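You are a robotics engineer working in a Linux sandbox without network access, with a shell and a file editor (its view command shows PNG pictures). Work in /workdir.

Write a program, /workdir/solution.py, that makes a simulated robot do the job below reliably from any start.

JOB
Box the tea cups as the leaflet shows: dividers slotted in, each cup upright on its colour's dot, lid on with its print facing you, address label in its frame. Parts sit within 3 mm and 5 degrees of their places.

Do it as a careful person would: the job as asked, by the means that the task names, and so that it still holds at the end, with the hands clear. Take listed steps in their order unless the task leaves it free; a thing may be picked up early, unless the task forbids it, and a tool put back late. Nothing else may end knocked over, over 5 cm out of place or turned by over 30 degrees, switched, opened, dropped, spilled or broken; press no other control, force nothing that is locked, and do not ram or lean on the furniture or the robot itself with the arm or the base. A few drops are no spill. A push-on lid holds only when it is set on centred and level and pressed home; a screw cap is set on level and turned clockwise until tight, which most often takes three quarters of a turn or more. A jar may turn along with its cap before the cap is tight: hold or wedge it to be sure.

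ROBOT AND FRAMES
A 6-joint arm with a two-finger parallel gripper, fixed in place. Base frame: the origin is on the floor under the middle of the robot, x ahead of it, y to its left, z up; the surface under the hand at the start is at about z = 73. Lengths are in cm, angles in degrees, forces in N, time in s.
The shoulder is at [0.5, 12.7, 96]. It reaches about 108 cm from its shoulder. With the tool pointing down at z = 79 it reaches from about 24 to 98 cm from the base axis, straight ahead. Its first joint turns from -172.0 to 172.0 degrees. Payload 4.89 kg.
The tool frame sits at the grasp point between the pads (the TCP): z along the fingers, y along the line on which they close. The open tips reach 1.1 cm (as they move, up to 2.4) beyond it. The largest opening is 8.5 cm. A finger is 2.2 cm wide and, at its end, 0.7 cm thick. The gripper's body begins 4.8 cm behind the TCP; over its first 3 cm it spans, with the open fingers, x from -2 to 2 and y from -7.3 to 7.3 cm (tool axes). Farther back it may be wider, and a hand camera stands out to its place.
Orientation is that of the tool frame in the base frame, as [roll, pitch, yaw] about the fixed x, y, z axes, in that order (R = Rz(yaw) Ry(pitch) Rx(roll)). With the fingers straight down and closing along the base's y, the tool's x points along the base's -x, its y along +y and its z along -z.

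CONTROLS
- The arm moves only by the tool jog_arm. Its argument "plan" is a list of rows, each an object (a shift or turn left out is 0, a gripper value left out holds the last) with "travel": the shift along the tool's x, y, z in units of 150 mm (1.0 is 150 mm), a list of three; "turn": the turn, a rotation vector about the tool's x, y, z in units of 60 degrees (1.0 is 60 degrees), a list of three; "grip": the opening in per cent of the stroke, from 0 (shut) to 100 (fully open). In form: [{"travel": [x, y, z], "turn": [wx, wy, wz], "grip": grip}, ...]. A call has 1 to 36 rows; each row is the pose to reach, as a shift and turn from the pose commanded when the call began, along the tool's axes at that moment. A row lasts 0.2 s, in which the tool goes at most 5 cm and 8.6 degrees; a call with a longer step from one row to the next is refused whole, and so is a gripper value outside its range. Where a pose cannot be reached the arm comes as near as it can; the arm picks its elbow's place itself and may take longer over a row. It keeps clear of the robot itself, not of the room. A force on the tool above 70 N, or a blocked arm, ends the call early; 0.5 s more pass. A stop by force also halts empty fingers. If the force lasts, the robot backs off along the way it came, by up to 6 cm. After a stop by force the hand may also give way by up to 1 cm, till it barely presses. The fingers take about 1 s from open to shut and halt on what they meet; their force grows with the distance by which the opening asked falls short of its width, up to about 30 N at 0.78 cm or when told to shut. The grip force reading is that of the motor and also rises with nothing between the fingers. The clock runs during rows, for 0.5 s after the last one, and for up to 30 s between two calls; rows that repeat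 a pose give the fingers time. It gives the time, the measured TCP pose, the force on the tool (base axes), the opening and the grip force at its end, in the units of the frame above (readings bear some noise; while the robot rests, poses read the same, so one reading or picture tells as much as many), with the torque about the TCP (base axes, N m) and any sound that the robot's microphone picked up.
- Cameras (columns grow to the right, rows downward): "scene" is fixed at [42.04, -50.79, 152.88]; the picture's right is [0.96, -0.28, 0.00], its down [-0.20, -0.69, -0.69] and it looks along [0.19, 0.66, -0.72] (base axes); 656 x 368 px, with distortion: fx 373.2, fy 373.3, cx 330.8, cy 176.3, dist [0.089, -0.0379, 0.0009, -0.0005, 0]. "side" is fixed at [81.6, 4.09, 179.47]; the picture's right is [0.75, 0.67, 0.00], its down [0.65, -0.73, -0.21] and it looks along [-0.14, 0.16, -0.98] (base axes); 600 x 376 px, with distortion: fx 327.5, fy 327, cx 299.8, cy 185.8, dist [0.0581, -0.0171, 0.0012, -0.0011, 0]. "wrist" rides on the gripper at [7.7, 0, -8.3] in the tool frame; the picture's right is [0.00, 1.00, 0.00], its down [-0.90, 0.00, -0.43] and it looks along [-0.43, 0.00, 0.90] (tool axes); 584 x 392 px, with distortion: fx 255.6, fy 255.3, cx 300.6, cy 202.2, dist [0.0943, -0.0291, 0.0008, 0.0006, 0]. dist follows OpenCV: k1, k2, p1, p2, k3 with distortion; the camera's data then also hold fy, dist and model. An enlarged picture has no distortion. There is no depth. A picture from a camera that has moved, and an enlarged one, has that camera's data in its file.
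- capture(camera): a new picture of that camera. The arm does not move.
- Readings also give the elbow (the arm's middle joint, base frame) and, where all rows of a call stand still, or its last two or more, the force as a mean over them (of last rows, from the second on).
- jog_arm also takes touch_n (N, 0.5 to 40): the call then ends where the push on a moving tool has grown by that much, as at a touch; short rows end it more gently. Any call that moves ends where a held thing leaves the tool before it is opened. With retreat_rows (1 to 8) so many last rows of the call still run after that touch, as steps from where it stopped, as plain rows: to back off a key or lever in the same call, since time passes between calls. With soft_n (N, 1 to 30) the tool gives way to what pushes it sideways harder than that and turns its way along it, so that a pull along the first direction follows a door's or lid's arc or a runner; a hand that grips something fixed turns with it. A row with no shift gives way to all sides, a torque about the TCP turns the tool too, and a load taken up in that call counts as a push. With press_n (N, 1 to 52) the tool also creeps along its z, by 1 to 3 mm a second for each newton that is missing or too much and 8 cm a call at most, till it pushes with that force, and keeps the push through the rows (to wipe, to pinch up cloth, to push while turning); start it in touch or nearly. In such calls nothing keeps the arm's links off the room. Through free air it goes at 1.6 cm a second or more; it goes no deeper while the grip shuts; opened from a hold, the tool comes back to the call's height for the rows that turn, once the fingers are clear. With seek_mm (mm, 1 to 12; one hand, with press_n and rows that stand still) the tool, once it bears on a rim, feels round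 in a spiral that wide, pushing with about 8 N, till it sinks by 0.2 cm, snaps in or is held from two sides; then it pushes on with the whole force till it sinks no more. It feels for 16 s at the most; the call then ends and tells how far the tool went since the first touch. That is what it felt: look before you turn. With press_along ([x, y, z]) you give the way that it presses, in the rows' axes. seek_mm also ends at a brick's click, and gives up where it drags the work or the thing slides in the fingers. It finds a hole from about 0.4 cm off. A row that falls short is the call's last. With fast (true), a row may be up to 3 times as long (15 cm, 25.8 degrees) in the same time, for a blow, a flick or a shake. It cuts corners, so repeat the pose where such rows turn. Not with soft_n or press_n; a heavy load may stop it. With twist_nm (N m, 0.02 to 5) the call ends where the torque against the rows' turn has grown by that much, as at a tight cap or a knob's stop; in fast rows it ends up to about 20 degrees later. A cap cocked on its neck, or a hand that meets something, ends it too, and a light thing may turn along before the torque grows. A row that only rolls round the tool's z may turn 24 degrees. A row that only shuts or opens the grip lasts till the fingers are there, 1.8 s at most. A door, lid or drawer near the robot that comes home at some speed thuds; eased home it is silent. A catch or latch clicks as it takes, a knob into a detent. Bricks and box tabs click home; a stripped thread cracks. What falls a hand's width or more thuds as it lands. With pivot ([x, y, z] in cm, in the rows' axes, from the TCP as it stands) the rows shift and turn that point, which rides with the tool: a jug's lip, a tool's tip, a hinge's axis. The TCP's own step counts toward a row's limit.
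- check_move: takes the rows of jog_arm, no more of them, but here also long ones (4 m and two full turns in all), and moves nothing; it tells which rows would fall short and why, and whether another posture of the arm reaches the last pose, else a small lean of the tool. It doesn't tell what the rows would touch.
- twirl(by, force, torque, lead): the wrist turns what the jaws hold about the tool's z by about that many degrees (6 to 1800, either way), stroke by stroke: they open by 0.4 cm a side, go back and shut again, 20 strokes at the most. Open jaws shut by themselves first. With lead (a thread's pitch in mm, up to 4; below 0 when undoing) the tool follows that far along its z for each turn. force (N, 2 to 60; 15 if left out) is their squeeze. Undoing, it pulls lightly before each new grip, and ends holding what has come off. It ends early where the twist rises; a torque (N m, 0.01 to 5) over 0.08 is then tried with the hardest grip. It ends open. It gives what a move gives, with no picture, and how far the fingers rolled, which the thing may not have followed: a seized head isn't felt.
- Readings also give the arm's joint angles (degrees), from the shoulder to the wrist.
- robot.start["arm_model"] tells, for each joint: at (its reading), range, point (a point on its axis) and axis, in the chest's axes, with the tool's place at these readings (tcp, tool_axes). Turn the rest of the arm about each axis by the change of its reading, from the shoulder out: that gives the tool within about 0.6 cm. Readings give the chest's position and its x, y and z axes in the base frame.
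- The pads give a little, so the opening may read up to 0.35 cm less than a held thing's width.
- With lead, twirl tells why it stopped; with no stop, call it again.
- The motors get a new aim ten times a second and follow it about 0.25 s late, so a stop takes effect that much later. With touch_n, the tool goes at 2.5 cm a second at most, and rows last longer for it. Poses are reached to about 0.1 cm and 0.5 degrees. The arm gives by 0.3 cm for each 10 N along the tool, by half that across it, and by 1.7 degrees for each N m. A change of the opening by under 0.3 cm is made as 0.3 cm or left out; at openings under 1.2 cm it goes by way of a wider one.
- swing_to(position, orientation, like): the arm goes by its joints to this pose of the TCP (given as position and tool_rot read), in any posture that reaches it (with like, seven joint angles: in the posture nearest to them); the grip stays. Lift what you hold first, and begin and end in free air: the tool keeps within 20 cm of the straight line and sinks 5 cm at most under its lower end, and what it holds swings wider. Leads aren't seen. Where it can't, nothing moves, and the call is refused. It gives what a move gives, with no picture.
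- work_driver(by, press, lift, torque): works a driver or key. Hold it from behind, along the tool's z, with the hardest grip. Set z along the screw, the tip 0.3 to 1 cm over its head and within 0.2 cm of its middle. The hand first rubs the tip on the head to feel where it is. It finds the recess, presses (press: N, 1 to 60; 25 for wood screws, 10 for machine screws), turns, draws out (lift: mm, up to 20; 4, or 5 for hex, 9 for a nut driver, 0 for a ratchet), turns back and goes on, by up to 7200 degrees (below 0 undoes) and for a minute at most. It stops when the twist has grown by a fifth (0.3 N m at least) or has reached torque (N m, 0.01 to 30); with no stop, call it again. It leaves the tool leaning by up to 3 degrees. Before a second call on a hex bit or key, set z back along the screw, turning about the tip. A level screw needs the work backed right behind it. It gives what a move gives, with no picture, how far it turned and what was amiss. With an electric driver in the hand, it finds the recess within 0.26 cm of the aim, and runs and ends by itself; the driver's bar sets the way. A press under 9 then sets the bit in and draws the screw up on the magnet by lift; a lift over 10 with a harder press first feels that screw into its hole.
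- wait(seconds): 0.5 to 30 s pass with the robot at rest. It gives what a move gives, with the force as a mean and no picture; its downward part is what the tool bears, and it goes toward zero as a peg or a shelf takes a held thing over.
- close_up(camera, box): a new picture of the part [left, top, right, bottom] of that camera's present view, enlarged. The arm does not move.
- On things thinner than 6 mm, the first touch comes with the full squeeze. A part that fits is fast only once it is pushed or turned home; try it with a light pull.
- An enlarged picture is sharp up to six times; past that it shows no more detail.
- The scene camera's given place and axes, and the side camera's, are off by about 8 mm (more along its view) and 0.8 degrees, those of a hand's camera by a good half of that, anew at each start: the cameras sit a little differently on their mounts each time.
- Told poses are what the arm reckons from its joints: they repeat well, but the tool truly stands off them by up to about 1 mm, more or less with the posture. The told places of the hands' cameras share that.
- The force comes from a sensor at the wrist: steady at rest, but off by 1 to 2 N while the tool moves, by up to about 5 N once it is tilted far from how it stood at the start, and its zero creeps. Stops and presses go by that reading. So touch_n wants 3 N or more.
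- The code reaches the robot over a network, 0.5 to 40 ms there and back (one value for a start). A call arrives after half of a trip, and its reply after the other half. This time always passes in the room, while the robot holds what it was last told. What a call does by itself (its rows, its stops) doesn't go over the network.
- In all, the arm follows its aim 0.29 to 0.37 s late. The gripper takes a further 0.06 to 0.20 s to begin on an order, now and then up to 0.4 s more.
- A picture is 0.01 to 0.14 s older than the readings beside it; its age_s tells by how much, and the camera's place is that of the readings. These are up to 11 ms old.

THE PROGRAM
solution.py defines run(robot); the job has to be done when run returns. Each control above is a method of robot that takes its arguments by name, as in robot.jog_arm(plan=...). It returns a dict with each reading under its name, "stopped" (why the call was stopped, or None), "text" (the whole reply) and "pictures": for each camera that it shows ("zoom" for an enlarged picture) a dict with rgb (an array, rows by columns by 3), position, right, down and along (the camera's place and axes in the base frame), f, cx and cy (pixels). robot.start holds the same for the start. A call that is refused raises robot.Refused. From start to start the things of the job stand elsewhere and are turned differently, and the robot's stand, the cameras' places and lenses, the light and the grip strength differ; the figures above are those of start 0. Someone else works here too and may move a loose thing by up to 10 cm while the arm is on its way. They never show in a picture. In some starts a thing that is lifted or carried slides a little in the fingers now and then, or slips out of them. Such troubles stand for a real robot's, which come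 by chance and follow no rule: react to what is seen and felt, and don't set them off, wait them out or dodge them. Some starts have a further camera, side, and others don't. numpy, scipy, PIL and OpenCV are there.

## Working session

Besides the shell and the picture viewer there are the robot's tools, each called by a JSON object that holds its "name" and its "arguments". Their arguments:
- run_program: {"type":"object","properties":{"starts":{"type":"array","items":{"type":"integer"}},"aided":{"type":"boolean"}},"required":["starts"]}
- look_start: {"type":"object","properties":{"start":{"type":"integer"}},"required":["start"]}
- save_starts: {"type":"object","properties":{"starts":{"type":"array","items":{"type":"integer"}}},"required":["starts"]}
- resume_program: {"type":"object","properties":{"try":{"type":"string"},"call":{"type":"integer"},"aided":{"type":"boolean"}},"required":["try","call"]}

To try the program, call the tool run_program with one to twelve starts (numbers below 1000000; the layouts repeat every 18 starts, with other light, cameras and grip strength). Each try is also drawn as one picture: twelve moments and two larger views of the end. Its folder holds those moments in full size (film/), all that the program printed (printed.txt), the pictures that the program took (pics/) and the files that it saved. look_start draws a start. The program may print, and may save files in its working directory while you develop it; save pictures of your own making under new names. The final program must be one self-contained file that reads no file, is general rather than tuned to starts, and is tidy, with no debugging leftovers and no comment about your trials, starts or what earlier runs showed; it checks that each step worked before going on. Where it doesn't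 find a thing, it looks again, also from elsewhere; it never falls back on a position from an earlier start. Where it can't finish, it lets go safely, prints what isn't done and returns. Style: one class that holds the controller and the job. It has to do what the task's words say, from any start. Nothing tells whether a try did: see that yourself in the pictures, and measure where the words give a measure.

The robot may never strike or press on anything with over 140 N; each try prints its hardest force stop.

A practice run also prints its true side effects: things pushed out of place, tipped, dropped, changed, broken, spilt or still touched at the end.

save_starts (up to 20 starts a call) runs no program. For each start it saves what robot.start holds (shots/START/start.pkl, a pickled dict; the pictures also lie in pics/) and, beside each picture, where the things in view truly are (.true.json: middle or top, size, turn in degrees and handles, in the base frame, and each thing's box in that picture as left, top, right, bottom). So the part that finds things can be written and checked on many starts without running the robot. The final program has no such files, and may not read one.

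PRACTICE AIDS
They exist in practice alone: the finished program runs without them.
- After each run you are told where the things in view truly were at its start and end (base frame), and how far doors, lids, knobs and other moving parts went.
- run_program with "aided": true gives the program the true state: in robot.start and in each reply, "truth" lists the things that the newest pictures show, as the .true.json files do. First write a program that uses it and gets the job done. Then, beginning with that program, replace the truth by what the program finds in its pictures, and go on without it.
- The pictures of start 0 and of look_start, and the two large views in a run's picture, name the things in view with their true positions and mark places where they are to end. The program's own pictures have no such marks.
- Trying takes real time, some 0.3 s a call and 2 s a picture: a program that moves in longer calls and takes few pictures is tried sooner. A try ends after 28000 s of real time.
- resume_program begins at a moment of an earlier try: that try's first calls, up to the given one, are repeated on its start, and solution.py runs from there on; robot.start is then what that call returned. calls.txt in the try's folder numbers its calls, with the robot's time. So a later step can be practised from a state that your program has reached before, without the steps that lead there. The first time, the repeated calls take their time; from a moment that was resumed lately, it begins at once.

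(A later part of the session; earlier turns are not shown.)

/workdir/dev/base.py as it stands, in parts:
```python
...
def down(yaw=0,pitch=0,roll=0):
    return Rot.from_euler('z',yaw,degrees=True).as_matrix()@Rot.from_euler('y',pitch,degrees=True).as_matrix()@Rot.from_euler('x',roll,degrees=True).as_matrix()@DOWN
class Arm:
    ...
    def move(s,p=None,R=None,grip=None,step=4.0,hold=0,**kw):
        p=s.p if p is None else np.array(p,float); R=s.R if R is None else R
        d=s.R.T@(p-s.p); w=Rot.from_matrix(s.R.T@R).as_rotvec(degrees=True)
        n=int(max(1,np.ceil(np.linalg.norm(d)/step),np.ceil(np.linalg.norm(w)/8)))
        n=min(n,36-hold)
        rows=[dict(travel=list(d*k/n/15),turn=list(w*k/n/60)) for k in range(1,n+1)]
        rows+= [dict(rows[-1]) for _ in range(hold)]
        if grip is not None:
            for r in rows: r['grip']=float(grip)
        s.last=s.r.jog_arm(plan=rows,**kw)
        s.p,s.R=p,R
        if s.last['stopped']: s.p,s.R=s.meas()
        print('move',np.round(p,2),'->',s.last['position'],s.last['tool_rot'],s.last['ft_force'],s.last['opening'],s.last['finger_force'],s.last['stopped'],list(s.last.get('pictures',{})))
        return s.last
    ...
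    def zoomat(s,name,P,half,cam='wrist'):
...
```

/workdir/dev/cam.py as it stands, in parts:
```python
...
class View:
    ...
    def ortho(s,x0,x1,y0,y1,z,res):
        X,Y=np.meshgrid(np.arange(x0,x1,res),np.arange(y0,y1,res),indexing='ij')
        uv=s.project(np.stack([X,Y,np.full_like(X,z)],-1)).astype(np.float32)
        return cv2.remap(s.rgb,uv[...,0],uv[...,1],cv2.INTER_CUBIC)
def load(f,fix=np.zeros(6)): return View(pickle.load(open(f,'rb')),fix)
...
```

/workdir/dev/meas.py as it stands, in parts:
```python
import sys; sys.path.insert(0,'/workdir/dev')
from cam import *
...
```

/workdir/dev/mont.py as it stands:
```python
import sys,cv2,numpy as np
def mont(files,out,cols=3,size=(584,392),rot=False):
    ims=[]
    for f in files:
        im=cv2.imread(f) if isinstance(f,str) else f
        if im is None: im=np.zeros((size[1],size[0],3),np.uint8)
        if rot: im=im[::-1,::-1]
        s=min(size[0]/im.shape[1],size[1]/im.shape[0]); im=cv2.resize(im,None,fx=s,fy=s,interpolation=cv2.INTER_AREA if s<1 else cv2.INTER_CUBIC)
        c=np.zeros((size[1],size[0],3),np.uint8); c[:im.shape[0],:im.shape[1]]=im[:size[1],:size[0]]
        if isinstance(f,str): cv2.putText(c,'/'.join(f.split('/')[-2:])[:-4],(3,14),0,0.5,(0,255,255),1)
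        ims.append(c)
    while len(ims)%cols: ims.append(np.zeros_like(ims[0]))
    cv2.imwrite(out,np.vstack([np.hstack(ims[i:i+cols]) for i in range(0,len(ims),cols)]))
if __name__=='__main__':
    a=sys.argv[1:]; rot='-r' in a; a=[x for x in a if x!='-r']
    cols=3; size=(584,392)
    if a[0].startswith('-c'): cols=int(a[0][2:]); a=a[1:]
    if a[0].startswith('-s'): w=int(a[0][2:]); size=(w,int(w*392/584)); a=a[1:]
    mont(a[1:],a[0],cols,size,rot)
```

View /workdir/v/a.png

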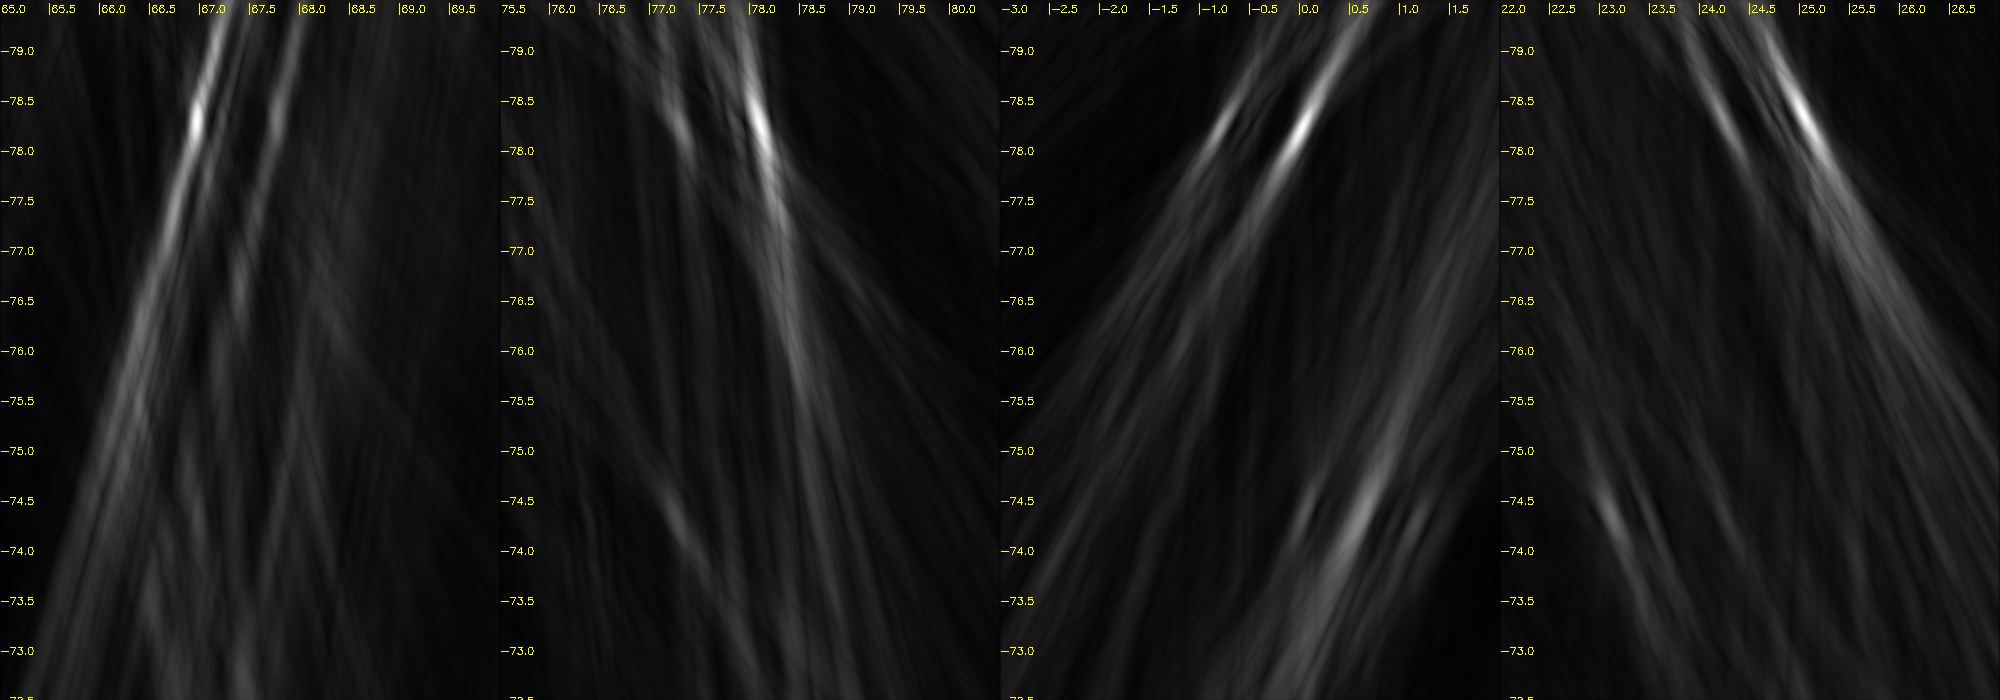

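View /workdir/v/b.png

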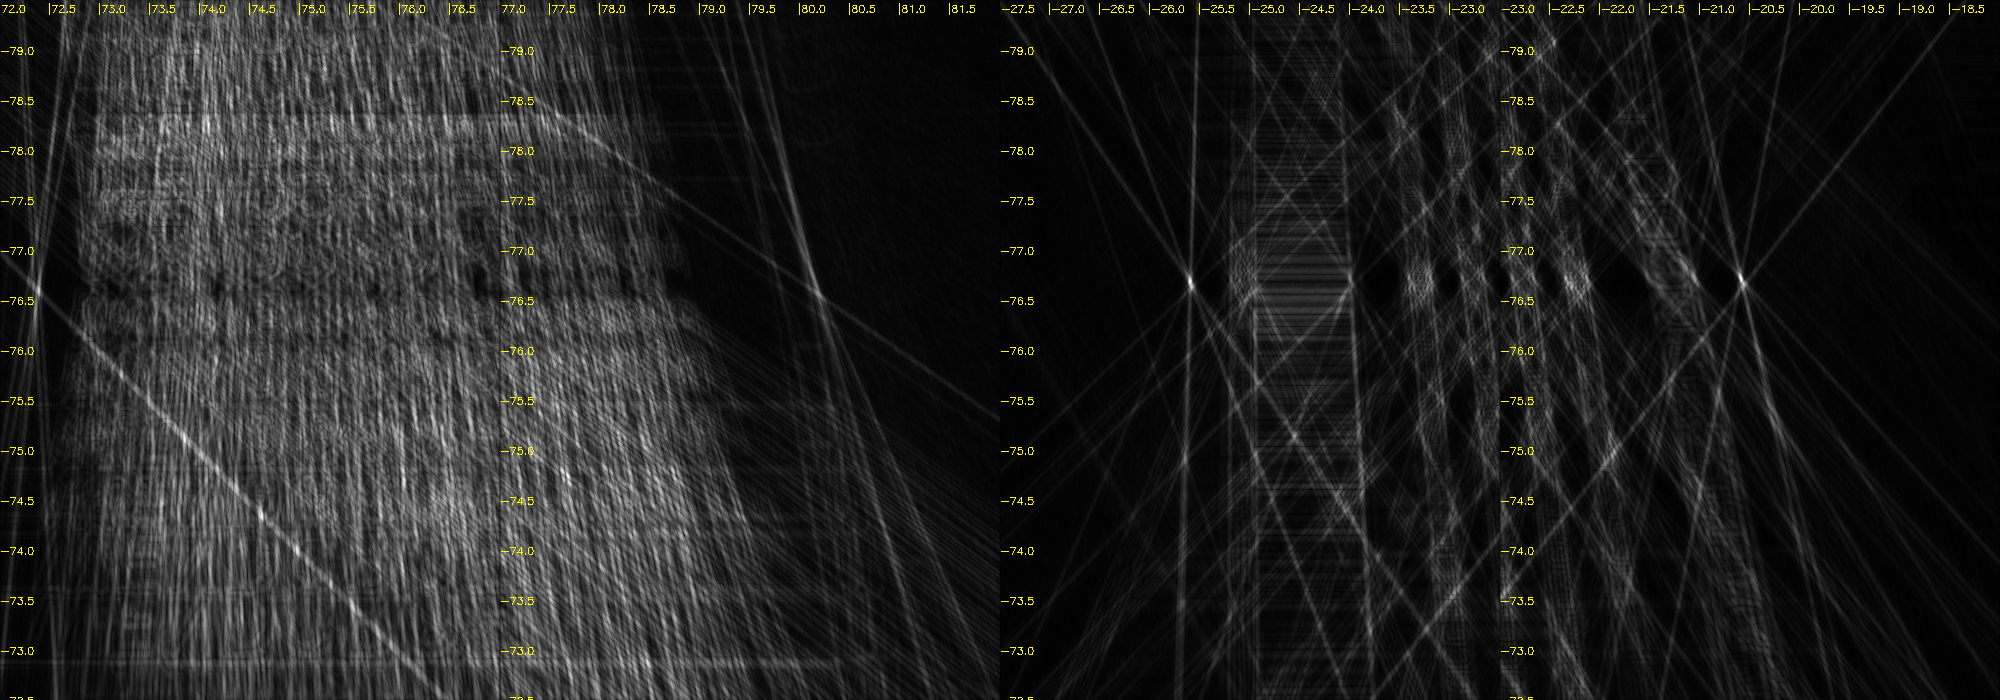

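```bash
cd /workdir; cat > dev/m2.py <<'EOF'
import sys; sys.path.insert(0,'/workdir/dev')
from meas import *
def grid(o,x0,y0,res,step=1):
    o=np.ascontiguousarray(o[...,::-1])
    for x in np.arange(np.ceil(x0),x0+o.shape[0]*res,step): cv2.putText(o,f'-{x:g}',(0,int((x-x0)/res)+4),0,.35,(0,255,255),1)
    for y in np.arange(np.ceil(y0),y0+o.shape[1]*res,step): cv2.putText(o,f'|{y:g}',(int((y-y0)/res)-2,12),0,.35,(0,255,255),1)
    return o
L=[load(d+f'lid{k}.pkl',fix) for k in range(4)]
Z=[load(d+f'lid{k}z.pkl',fix) for k in range(4)]
# lid height by photo-consistency
for name,box in [('top',(51,59,-25,-18)),('handle',(54.8,55.6,-17,-9))]:
  sc=[]
  for z in np.arange(78,84,.05):
    o=np.array([v.ortho(*box,z,.05).astype(float).sum(2) for v in L]); o=(o-o.mean((1,2),keepdims=True))/o.std((1,2),keepdims=True)
    sc.append((o.var(0).mean().round(3),round(z,2)))
  print(name,sorted(sc)[:3])
zt=float(sys.argv[1])
a=grid(L[0].ortho(46,64,-29,3,zt,.03),46,-29,.03)
b=grid(Z[0].ortho(46,64,-22,-4,82.6,.03),46,-22,.03)
c=grid(load(d+'box14z0.pkl',fix).ortho(70,79,-2,6,78.28,.015),70,-2,.015)
e=grid(load(d+'box3z2.pkl',fix).ortho(73,82,7,17,78.28,.015),73,7,.015)
f=grid(load(d+'lab3z.pkl',fix).ortho(72,81,-27,-20,73,.015),72,-27,.015)
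t=np.hstack([a,b]); u=np.hstack([c,e,f]); W=max(t.shape[1],u.shape[1])
cv2.imwrite('/workdir/v/a.png',np.vstack([np.pad(t,((0,0),(0,W-t.shape[1]),(0,0))),np.pad(u,((0,0),(0,W-u.shape[1]),(0,0)))]))
EOF
python3 dev/m2.py 80.1
```

```text
top [(np.float64(0.267), np.float64(79.9)), (np.float64(0.267), np.float64(79.95)), (np.float64(0.284), np.float64(79.85))]
handle [(np.float64(0.129), np.float64(82.65)), (np.float64(0.131), np.float64(82.7)), (np.float64(0.133), np.float64(82.6))]
```

View /workdir/v/a.png

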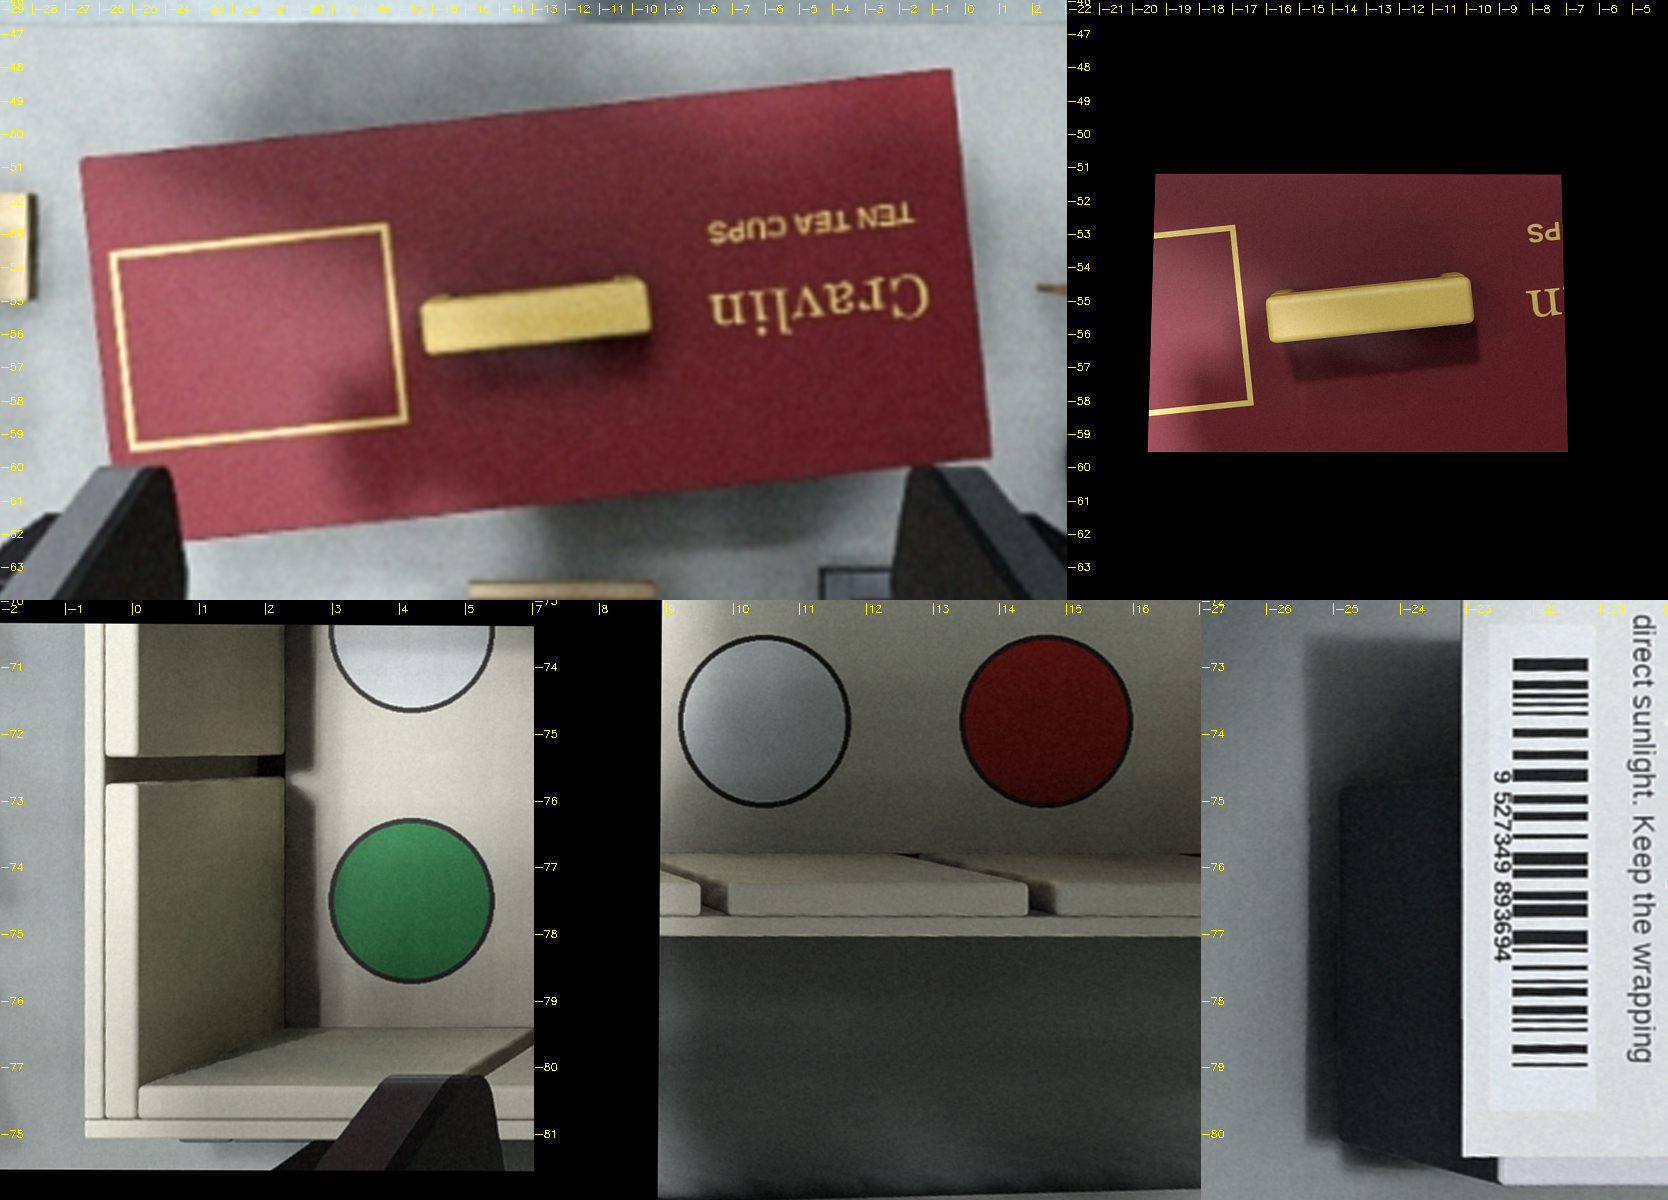

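```bash
cd /workdir; cat >> dev/base.py <<'EOF'
def slant(az,elev,flip=False):
    az,e=np.radians([az,elev]); z=np.array([np.cos(az)*np.cos(e),np.sin(az)*np.cos(e),-np.sin(e)])
    y=np.array([np.cos(az)*np.sin(e),np.sin(az)*np.sin(e),np.cos(e)])*(-1 if flip else 1)
    return np.array([np.cross(y,z),y,z]).T
EOF
cat dev/base.py > solution.py; cat >> solution.py <<'EOF'
def run(robot):
    a=Arm(robot)
    a.move([60,-10,105],down(),grip=35)
    R=slant(0,50)
    a.move([62,-23,98],R)
    tip=np.array([72.4+1.5,-23.1,76.65])
    def shots(n,P=None):
        P=tip+[1,0,0] if P is None else P
        a.zoomat(n+'w',P,6); a.zoomat(n+'s',P,8,'scene')
    tcp=tip-R[:,2]*2.4
    a.move(tcp-R[:,2]*4,R); shots('a')
    print(a.move(tcp,R,step=1)['text']); shots('b')
    a.move(grip=15,hold=4); shots('c')
    print(a.move(grip=0,hold=5)['text']); shots('d')
    for k in range(1,5):
        a.move(tcp+[0.3*k,0,1.2*k],step=.4,hold=2); shots(f'e{k}',tip+[1,0,k*.6])
    a.move(tcp+[0,0,10],step=1,hold=3); shots('f',tip+[1,0,8])
EOF
```

```text
(no output)
```

{"name": "run_program", "arguments": {"starts": [0]}}

```text
start 0: the program ran to its end; ended at 24 s after 29 calls; force stops 0; side effects: cb label is still touched; picture: runs/005_start0/film.png
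truly, at the start (base frame, cm): long divider middle [55.0, 18.0, 75.5], turned -90.0 degrees; short divider middle [67.5, -12.0, 75.5], turned -90.0 degrees; short divider middle [72.0, -12.0, 75.5], turned -90.0 degrees; short divider middle [76.5, -12.0, 75.5], turned -90.0 degrees; short divider middle [81.0, -12.0, 75.5], turned -90.0 degrees; blue tea cup middle [61.6, 8.8, 76.1], turned 17.0 degrees; green tea cup middle [62.6, 32.5, 76.1], turned -168.0 degrees; yellow tea cup middle [60.2, 24.6, 76.1], turned 45.0 degrees; red tea cup middle [54.4, 36.4, 76.1], turned -79.0 degrees; white tea cup middle [67.7, 50.1, 76.1], turned 64.0 degrees; yellow tea cup middle [71.0, 30.6, 76.1], turned 104.0 degrees; red tea cup middle [48.1, 27.6, 76.1], turned -131.0 degrees; white tea cup middle [88.9, 45.8, 76.1], turned -142.0 degrees; blue tea cup middle [59.2, 45.9, 76.1], turned 154.0 degrees; green tea cup middle [80.8, 34.0, 76.1], turned -167.0 degrees; gift box lid middle [55.2, -13.0, 77.8], turned -84.0 degrees
truly, at the end (base frame, cm): long divider middle [55.0, 18.0, 75.5], turned -90.0 degrees; short divider middle [67.5, -12.0, 75.5], turned -90.0 degrees; short divider middle [72.0, -12.0, 75.5], turned -90.0 degrees; short divider middle [76.5, -12.0, 75.5], turned -90.0 degrees; short divider middle [81.0, -12.0, 75.5], turned -90.0 degrees; blue tea cup middle [61.6, 8.8, 76.1], turned 17.0 degrees; green tea cup middle [62.6, 32.5, 76.1], turned -168.0 degrees; yellow tea cup middle [60.2, 24.6, 76.1], turned 45.0 degrees; red tea cup middle [54.4, 36.4, 76.1], turned -79.0 degrees; white tea cup middle [67.7, 50.1, 76.1], turned 64.0 degrees; yellow tea cup middle [71.0, 30.6, 76.1], turned 104.0 degrees; red tea cup middle [48.1, 27.6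, 76.1], turned -131.0 degrees; white tea cup middle [88.9, 45.8, 76.1], turned -142.0 degrees; blue tea cup middle [59.2, 45.9, 76.1], turned 154.0 degrees; green tea cup middle [80.8, 34.0, 76.1], turned -167.0 degrees; gift box lid middle [55.2, -13.0, 77.8], turned -84.0 degrees
move [ 60. -10. 105.] -> [60.0, -10.07, 105.0] [179.8, 0.0, -179.9] [0.0, 0.7, -0.4] 3.01 0.0 None []
move [ 62. -23.  98.] -> [61.91, -23.01, 98.05] [139.9, 0.0, 89.9] [3.2, -2.5, -0.8] 3.01 0.0 None []
move [ 69.79 -23.1   81.55] -> [69.7, -23.14, 81.51] [140.0, 0.0, 89.9] [2.4, -2.7, -1.0] 3.01 0.2 None []
move [ 72.36 -23.1   78.49] -> [72.29, -23.13, 78.47] [140.0, 0.0, 89.9] [2.0, -2.5, -0.4] 3.01 0.0 None []
t: 9.6
position: [72.29, -23.13, 78.47]
tool_rot: [140.0, 0.0, 89.9]
ft_force: [2.0, -2.5, -0.4]
moment: [0.26, 0.27, 0.28]
opening: 3.01
finger_force: 0.0
joint angles: [-38.4, 43.2, 0.0, 111.7, 188.3, 66.5, 58.8]
elbow: [29.2, -17.5, 126.99]
joints allow a turn about the tool's z of: [110.0, -230.0]
chest position: [0.01, -0.01, 96.0]
chest axes: [[1.0, 0.0, 0.0], [0.0, 1.0, 0.0], [0.0, 0.0, 1.0]]
move [ 72.36 -23.1   78.49] -> [72.31, -23.15, 78.49] [139.9, 0.0, 89.9] [2.7, -3.2, -1.3] 1.31 0.1 None []
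move [ 72.36 -23.1   78.49] -> [72.4, -23.14, 79.07] [138.9, 0.2, 90.0] [5.4, -1.3, 9.9] 0.24 24.6 None []
t: 14.1
position: [72.4, -23.14, 79.07]
tool_rot: [138.9, 0.2, 90.0]
ft_force: [5.4, -1.3, 9.9]
mean force: [4.01, -1.82, 8.08]
moment: [0.26, -0.15, 0.25]
opening: 0.24
finger_force: 24.6
joint angles: [-38.5, 43.0, 0.0, 111.8, 189.2, 65.9, 58.9]
elbow: [29.11, -17.52, 127.09]
joints allow a turn about the tool's z of: [110.0, -230.0]
chest position: [-0.01, -0.0, 96.0]
chest axes: [[1.0, 0.0, 0.0002], [0.0, 1.0, -0.0001], [-0.0002, 0.0001, 1.0]]
move [ 72.66 -23.1   79.69] -> [72.58, -23.15, 79.69] [139.9, 0.0, 89.9] [2.3, -2.5, -1.3] 0.03 22.1 None []
move [ 72.96 -23.1   80.89] -> [72.89, -23.09, 80.86] [139.9, 0.0, 89.9] [2.7, -2.9, -2.4] 0.03 22.7 None []
move [ 73.26 -23.1   82.09] -> [73.2, -23.18, 82.09] [139.9, 0.0, 89.9] [2.6, -2.7, -1.6] 0.03 22.2 None []
move [ 73.56 -23.1   83.29] -> [73.51, -23.18, 83.27] [139.9, 0.0, 89.9] [2.8, -2.7, -1.7] 0.03 22.8 None []
move [ 72.36 -23.1   88.49] -> [72.26, -23.16, 88.5] [139.9, 0.0, 89.9] [2.5, -2.4, -1.2] 0.03 22.2 None []
```

```bash
cd /workdir/runs/005_start0; python3 ../../dev/mont.py -c4 -s480 /workdir/v/a.png {b,c,d,e1}w.png {b,c,d,e1}s.png {e2,e3,e4,f}w.png {e2,e3,e4,f}s.png
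```

```text
(no output)
```

View /workdir/v/a.png

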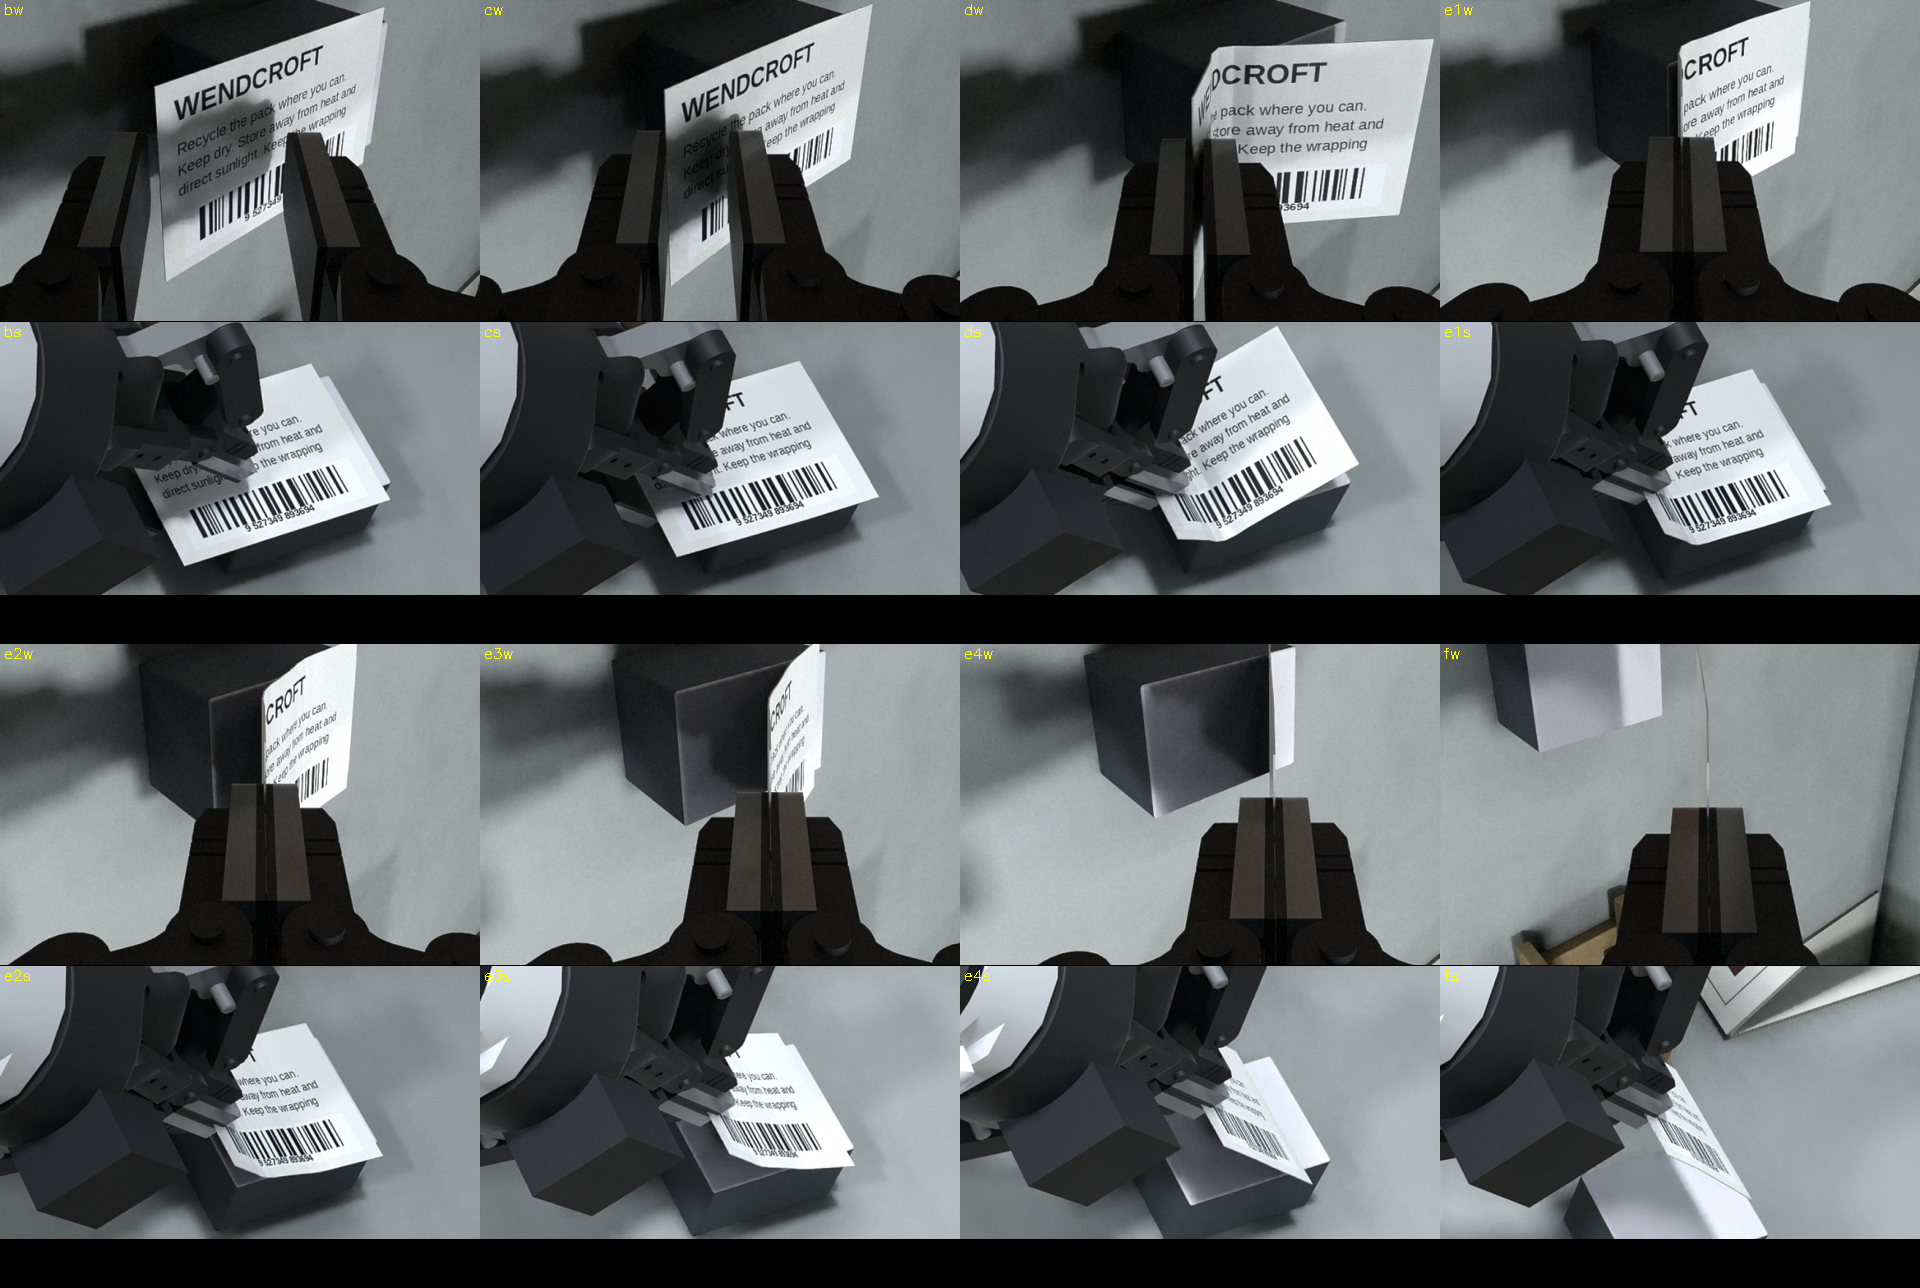

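```bash
cd /workdir; tail -4 runs/005_start0/calls.txt; cat dev/base.py > solution.py; cat >> solution.py <<'EOF'
def run(robot):
    a=Arm(robot)
    a.r.start['pictures']=pickle.loads(PICS)
    def shots(n,P):
        a.zoomat(n+'w',P,7); a.zoomat(n+'s',P,9,'scene')
    a.move(a.p+[0,0,8])
    R=slant(-84,60); u=np.array([np.cos(np.radians(-84)),np.sin(np.radians(-84)),0]); up=np.array([0,0,1.])
    C=np.array([56.07,-21.25,79.9]); far=C+u*3.9
    tip=far-R[:,2]*6.2
    a.move(tip-R[:,2]*2.4+up*8,R)
    a.move(tip-R[:,2]*2.4+up*1,R,step=1.5); shots('a',C+up*2)
    a.move(tip-R[:,2]*2.4-up*.3,R,step=.5); shots('b',C+up*2)
    a.move(tip-R[:,2]*2.4-up*2,R,step=.5); shots('c',C+up*2)
    a.move(tip-R[:,2]*2.4-up*2-u*2,R,step=.5); shots('d',C+up*2)
    a.move(C-u*2.5+up*1.5-R[:,2]*2.4,R,step=.5); shots('e',C+up)
    a.move(C-u*2.5+up*1.5-R[:,2]*2.4+[.5,0,0],R,step=.5); shots('f',C+up)
    a.move(grip=20,hold=5); shots('g',C+up)
    a.move(a.p-R[:,2]*4,step=.5); shots('h',C+up)
EOF
python3 - <<'EOF'
import pickle,numpy as np
s=pickle.load(open('/workdir/shots/0/start.pkl','rb'))['pictures']
out={k:{a:(b.tolist() if isinstance(b,np.ndarray) else b) for a,b in v.items() if a!='rgb'} for k,v in s.items()}
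t=open('/workdir/solution.py').read().replace("a.r.start['pictures']=pickle.loads(PICS)","P=%r\n    for k,sh in [('wrist',(392,584,3)),('scene',(368,656,3)),('side',(376,600,3))]:\n        P[k]={x:np.array(y) if isinstance(y,list) else y for x,y in P[k].items()}; P[k]['rgb']=np.zeros(sh)\n    a.r.start['pictures']=P"%out)
open('/workdir/solution.py','w').write(t)
EOF
```

```text
26 21.9 s close_up
27 24.4 s jog_arm
28 24.4 s close_up
29 24.5 s close_up
```

{"name": "resume_program", "arguments": {"try": "005_start0", "call": 27}}

```text
start 0: the program ran to its end; ended at 42 s after 26 calls; force stops 0; side effects: none; picture: runs/006_start0/film.png
truly, at the start (base frame, cm): long divider middle [55.0, 18.0, 75.5], turned -90.0 degrees; short divider middle [67.5, -12.0, 75.5], turned -90.0 degrees; short divider middle [72.0, -12.0, 75.5], turned -90.0 degrees; short divider middle [76.5, -12.0, 75.5], turned -90.0 degrees; short divider middle [81.0, -12.0, 75.5], turned -90.0 degrees; blue tea cup middle [61.6, 8.8, 76.1], turned 17.0 degrees; green tea cup middle [62.6, 32.5, 76.1], turned -168.0 degrees; yellow tea cup middle [60.2, 24.6, 76.1], turned 45.0 degrees; red tea cup middle [54.4, 36.4, 76.1], turned -79.0 degrees; white tea cup middle [67.7, 50.1, 76.1], turned 64.0 degrees; yellow tea cup middle [71.0, 30.6, 76.1], turned 104.0 degrees; red tea cup middle [48.1, 27.6, 76.1], turned -131.0 degrees; white tea cup middle [88.9, 45.8, 76.1], turned -142.0 degrees; blue tea cup middle [59.2, 45.9, 76.1], turned 154.0 degrees; green tea cup middle [80.8, 34.0, 76.1], turned -167.0 degrees; gift box lid middle [55.2, -13.0, 77.8], turned -84.0 degrees
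truly, at the end (base frame, cm): long divider middle [55.0, 18.0, 75.5], turned -90.0 degrees; short divider middle [67.5, -12.0, 75.5], turned -90.0 degrees; short divider middle [72.0, -12.0, 75.5], turned -90.0 degrees; short divider middle [76.5, -12.0, 75.5], turned -90.0 degrees; short divider middle [81.0, -12.0, 75.5], turned -90.0 degrees; blue tea cup middle [61.6, 8.8, 76.1], turned 17.0 degrees; green tea cup middle [62.6, 32.5, 76.1], turned -168.0 degrees; yellow tea cup middle [60.2, 24.6, 76.1], turned 45.0 degrees; red tea cup middle [54.4, 36.4, 76.1], turned -79.0 degrees; white tea cup middle [67.7, 50.1, 76.1], turned 64.0 degrees; yellow tea cup middle [71.0, 30.6, 76.1], turned 104.0 degrees; red tea cup middle [48.1, 27.6, 76.1], turned -131.0 degrees; white tea cup middle [88.9, 45.8, 76.1], turned -142.0 degrees; blue tea cup middle [59.2, 45.9, 76.1], turned 154.0 degrees; green tea cup middle [80.8, 34.0, 76.1], turned -167.0 degrees; gift box lid middle [55.1, -9.2, 77.8], turned -83.0 degrees
move [ 72.26 -23.16  96.51] -> [72.27, -23.15, 96.52] [140.0, 0.0, 89.9] [2.8, -3.1, -1.6] 0.03 22.5 None []
move [ 56.03 -20.85  95.35] -> [56.04, -20.84, 95.34] [149.9, 0.3, 6.1] [0.7, -0.8, -2.3] 0.03 22.2 None []
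move [ 56.03 -20.85  88.35] -> [56.05, -20.88, 88.34] [149.9, 0.2, 6.1] [-0.4, -0.3, -2.4] 0.03 22.7 None []
move [ 56.03 -20.85  87.05] -> [56.05, -20.86, 87.01] [150.0, 0.2, 6.1] [0.0, -1.0, -1.6] 0.03 22.9 None []
move [ 56.03 -20.85  85.35] -> [56.03, -20.86, 85.32] [150.0, 0.2, 6.1] [-1.0, -1.4, -1.6] 0.03 22.2 None []
move [ 55.82 -18.86  85.35] -> [55.84, -18.91, 85.35] [149.9, 0.2, 6.1] [-0.5, -0.4, -2.9] 0.03 22.1 None []
move [ 55.68 -17.57  83.48] -> [55.67, -17.6, 83.51] [150.0, 0.2, 6.1] [-0.5, -1.1, -1.1] 0.03 22.7 None []
move [ 56.18 -17.57  83.48] -> [56.19, -17.52, 83.46] [150.0, 0.2, 6.1] [-0.5, -0.8, -2.6] 0.03 22.4 None []
move [ 56.18 -17.57  83.48] -> [56.21, -17.55, 83.48] [150.0, 0.2, 6.1] [-1.1, -0.3, -2.4] 1.68 0.0 None []
move [ 55.97 -15.58  86.94] -> [55.94, -15.61, 86.96] [150.0, 0.2, 6.1] [0.8, -1.1, -2.6] 1.68 0.0 None []
```

```bash
cd /workdir/runs/006_start0; python3 ../../dev/mont.py -c4 -s480 /workdir/v/a.png {a,b,c,d}w.png {a,b,c,d}s.png {e,f,g,h}w.png {e,f,g,h}s.png
```

```text
(no output)
```

View /workdir/v/a.png

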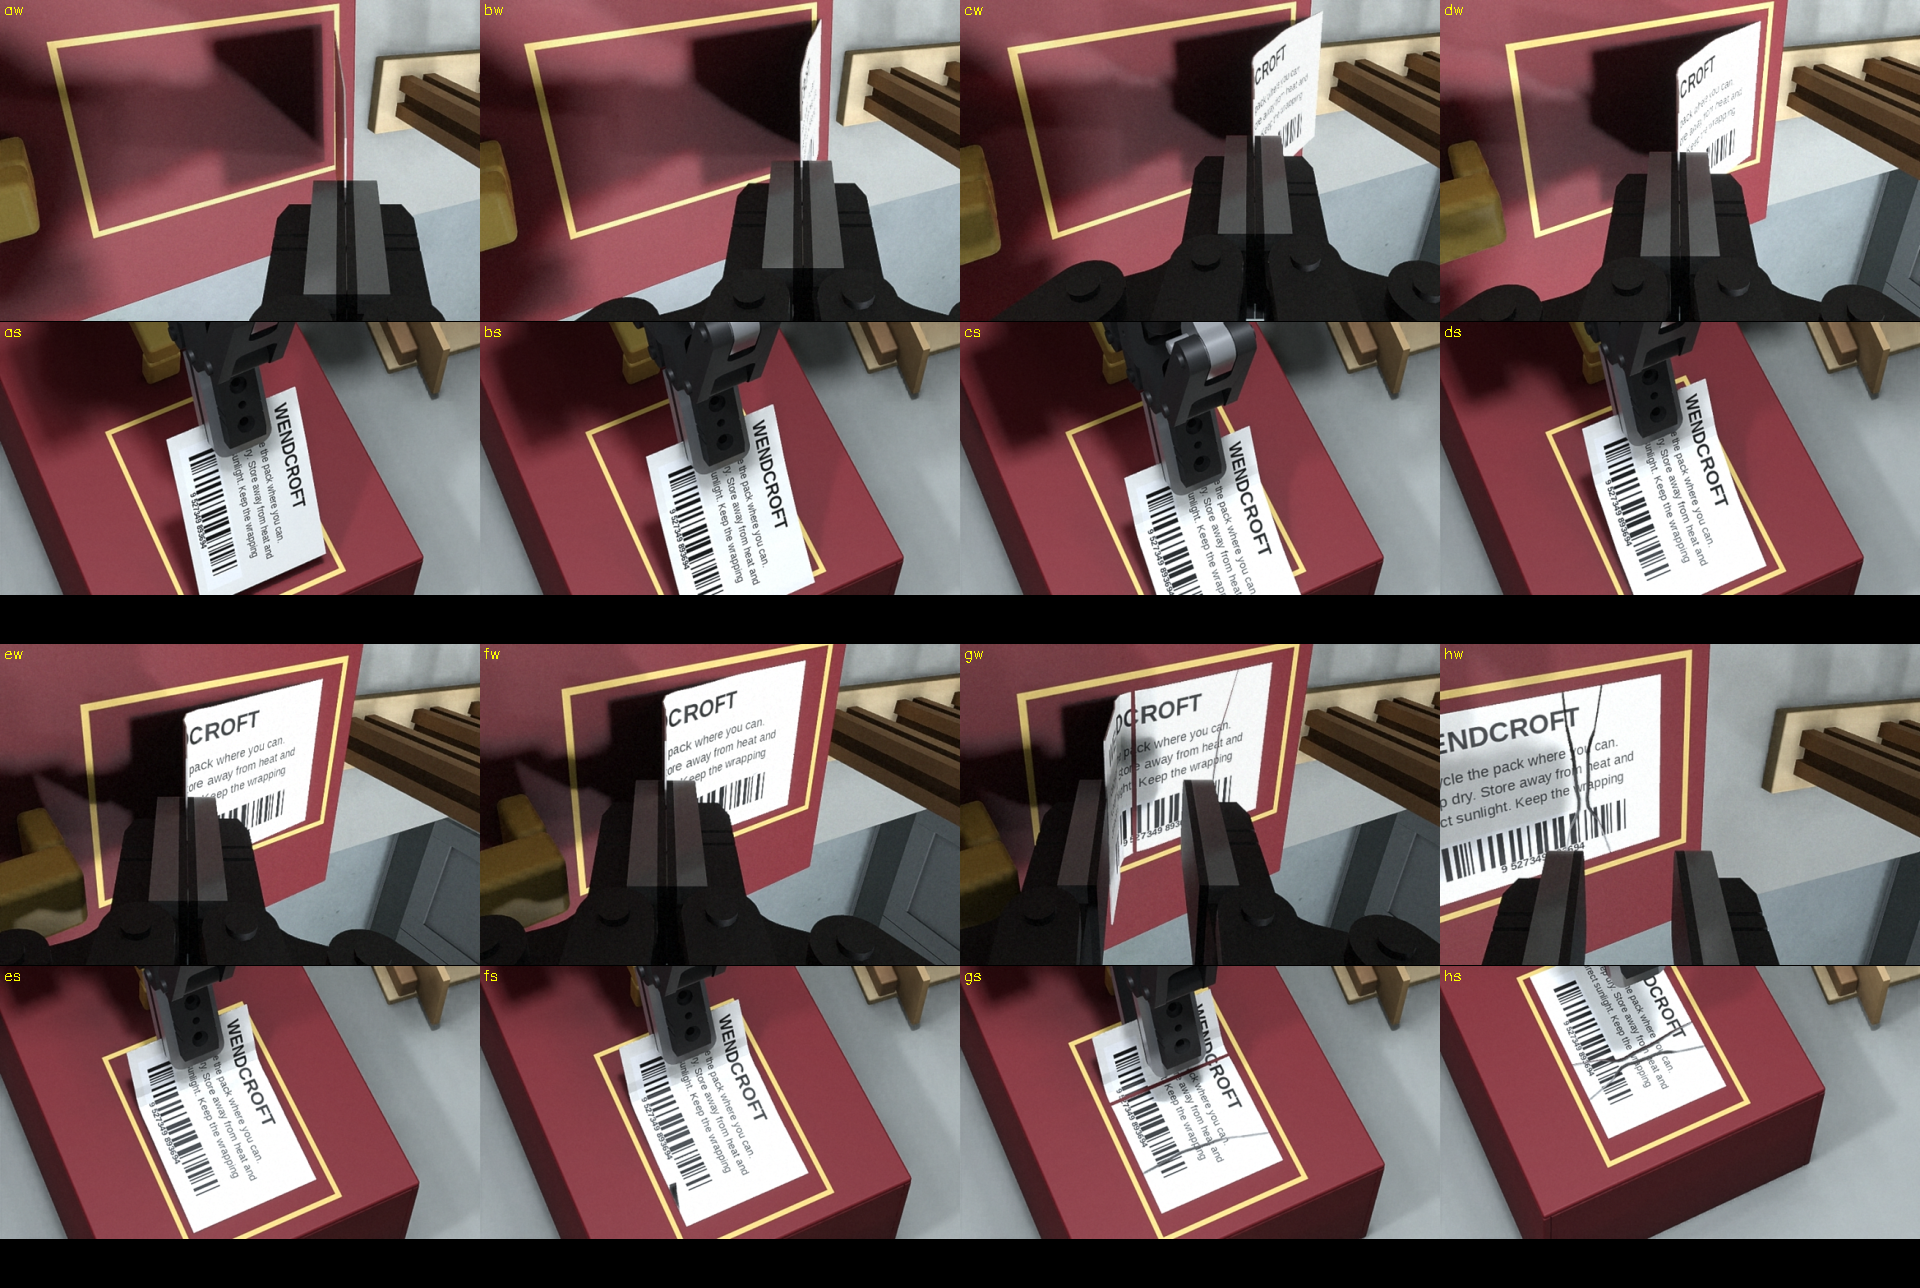

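```bash
cd /workdir/runs/006_start0; cat calls.txt | tail -28 | tr '\n' ';'; python3 ../../dev/mont.py -c2 -s876 /workdir/v/a.png {f,g,h}w.png hs.png; ls film
```

```text
26 21.9 s close_up;27 24.4 s jog_arm;28 25.4 s jog_arm;29 28.2 s jog_arm;30 29.8 s jog_arm;31 29.9 s close_up;32 29.9 s close_up;33 31.2 s jog_arm;34 31.2 s close_up;35 31.3 s close_up;36 32.7 s jog_arm;37 32.7 s close_up;38 32.8 s close_up;39 34.2 s jog_arm;40 34.3 s close_up;41 34.3 s close_up;42 36.0 s jog_arm;43 36.0 s close_up;44 36.0 s close_up;45 36.9 s jog_arm;46 36.9 s close_up;47 37.0 s close_up;48 39.2 s jog_arm;49 39.2 s close_up;50 39.3 s close_up;51 41.5 s jog_arm;52 41.6 s close_up;53 41.6 s close_up;00_0s.png
01_6s.png
02_6s.png
03_12s.png
04_18s.png
05_24s.png
06_24s.png
07_30s.png
08_36s.png
09_42s.png
10_42s.png
11_42s.png
```

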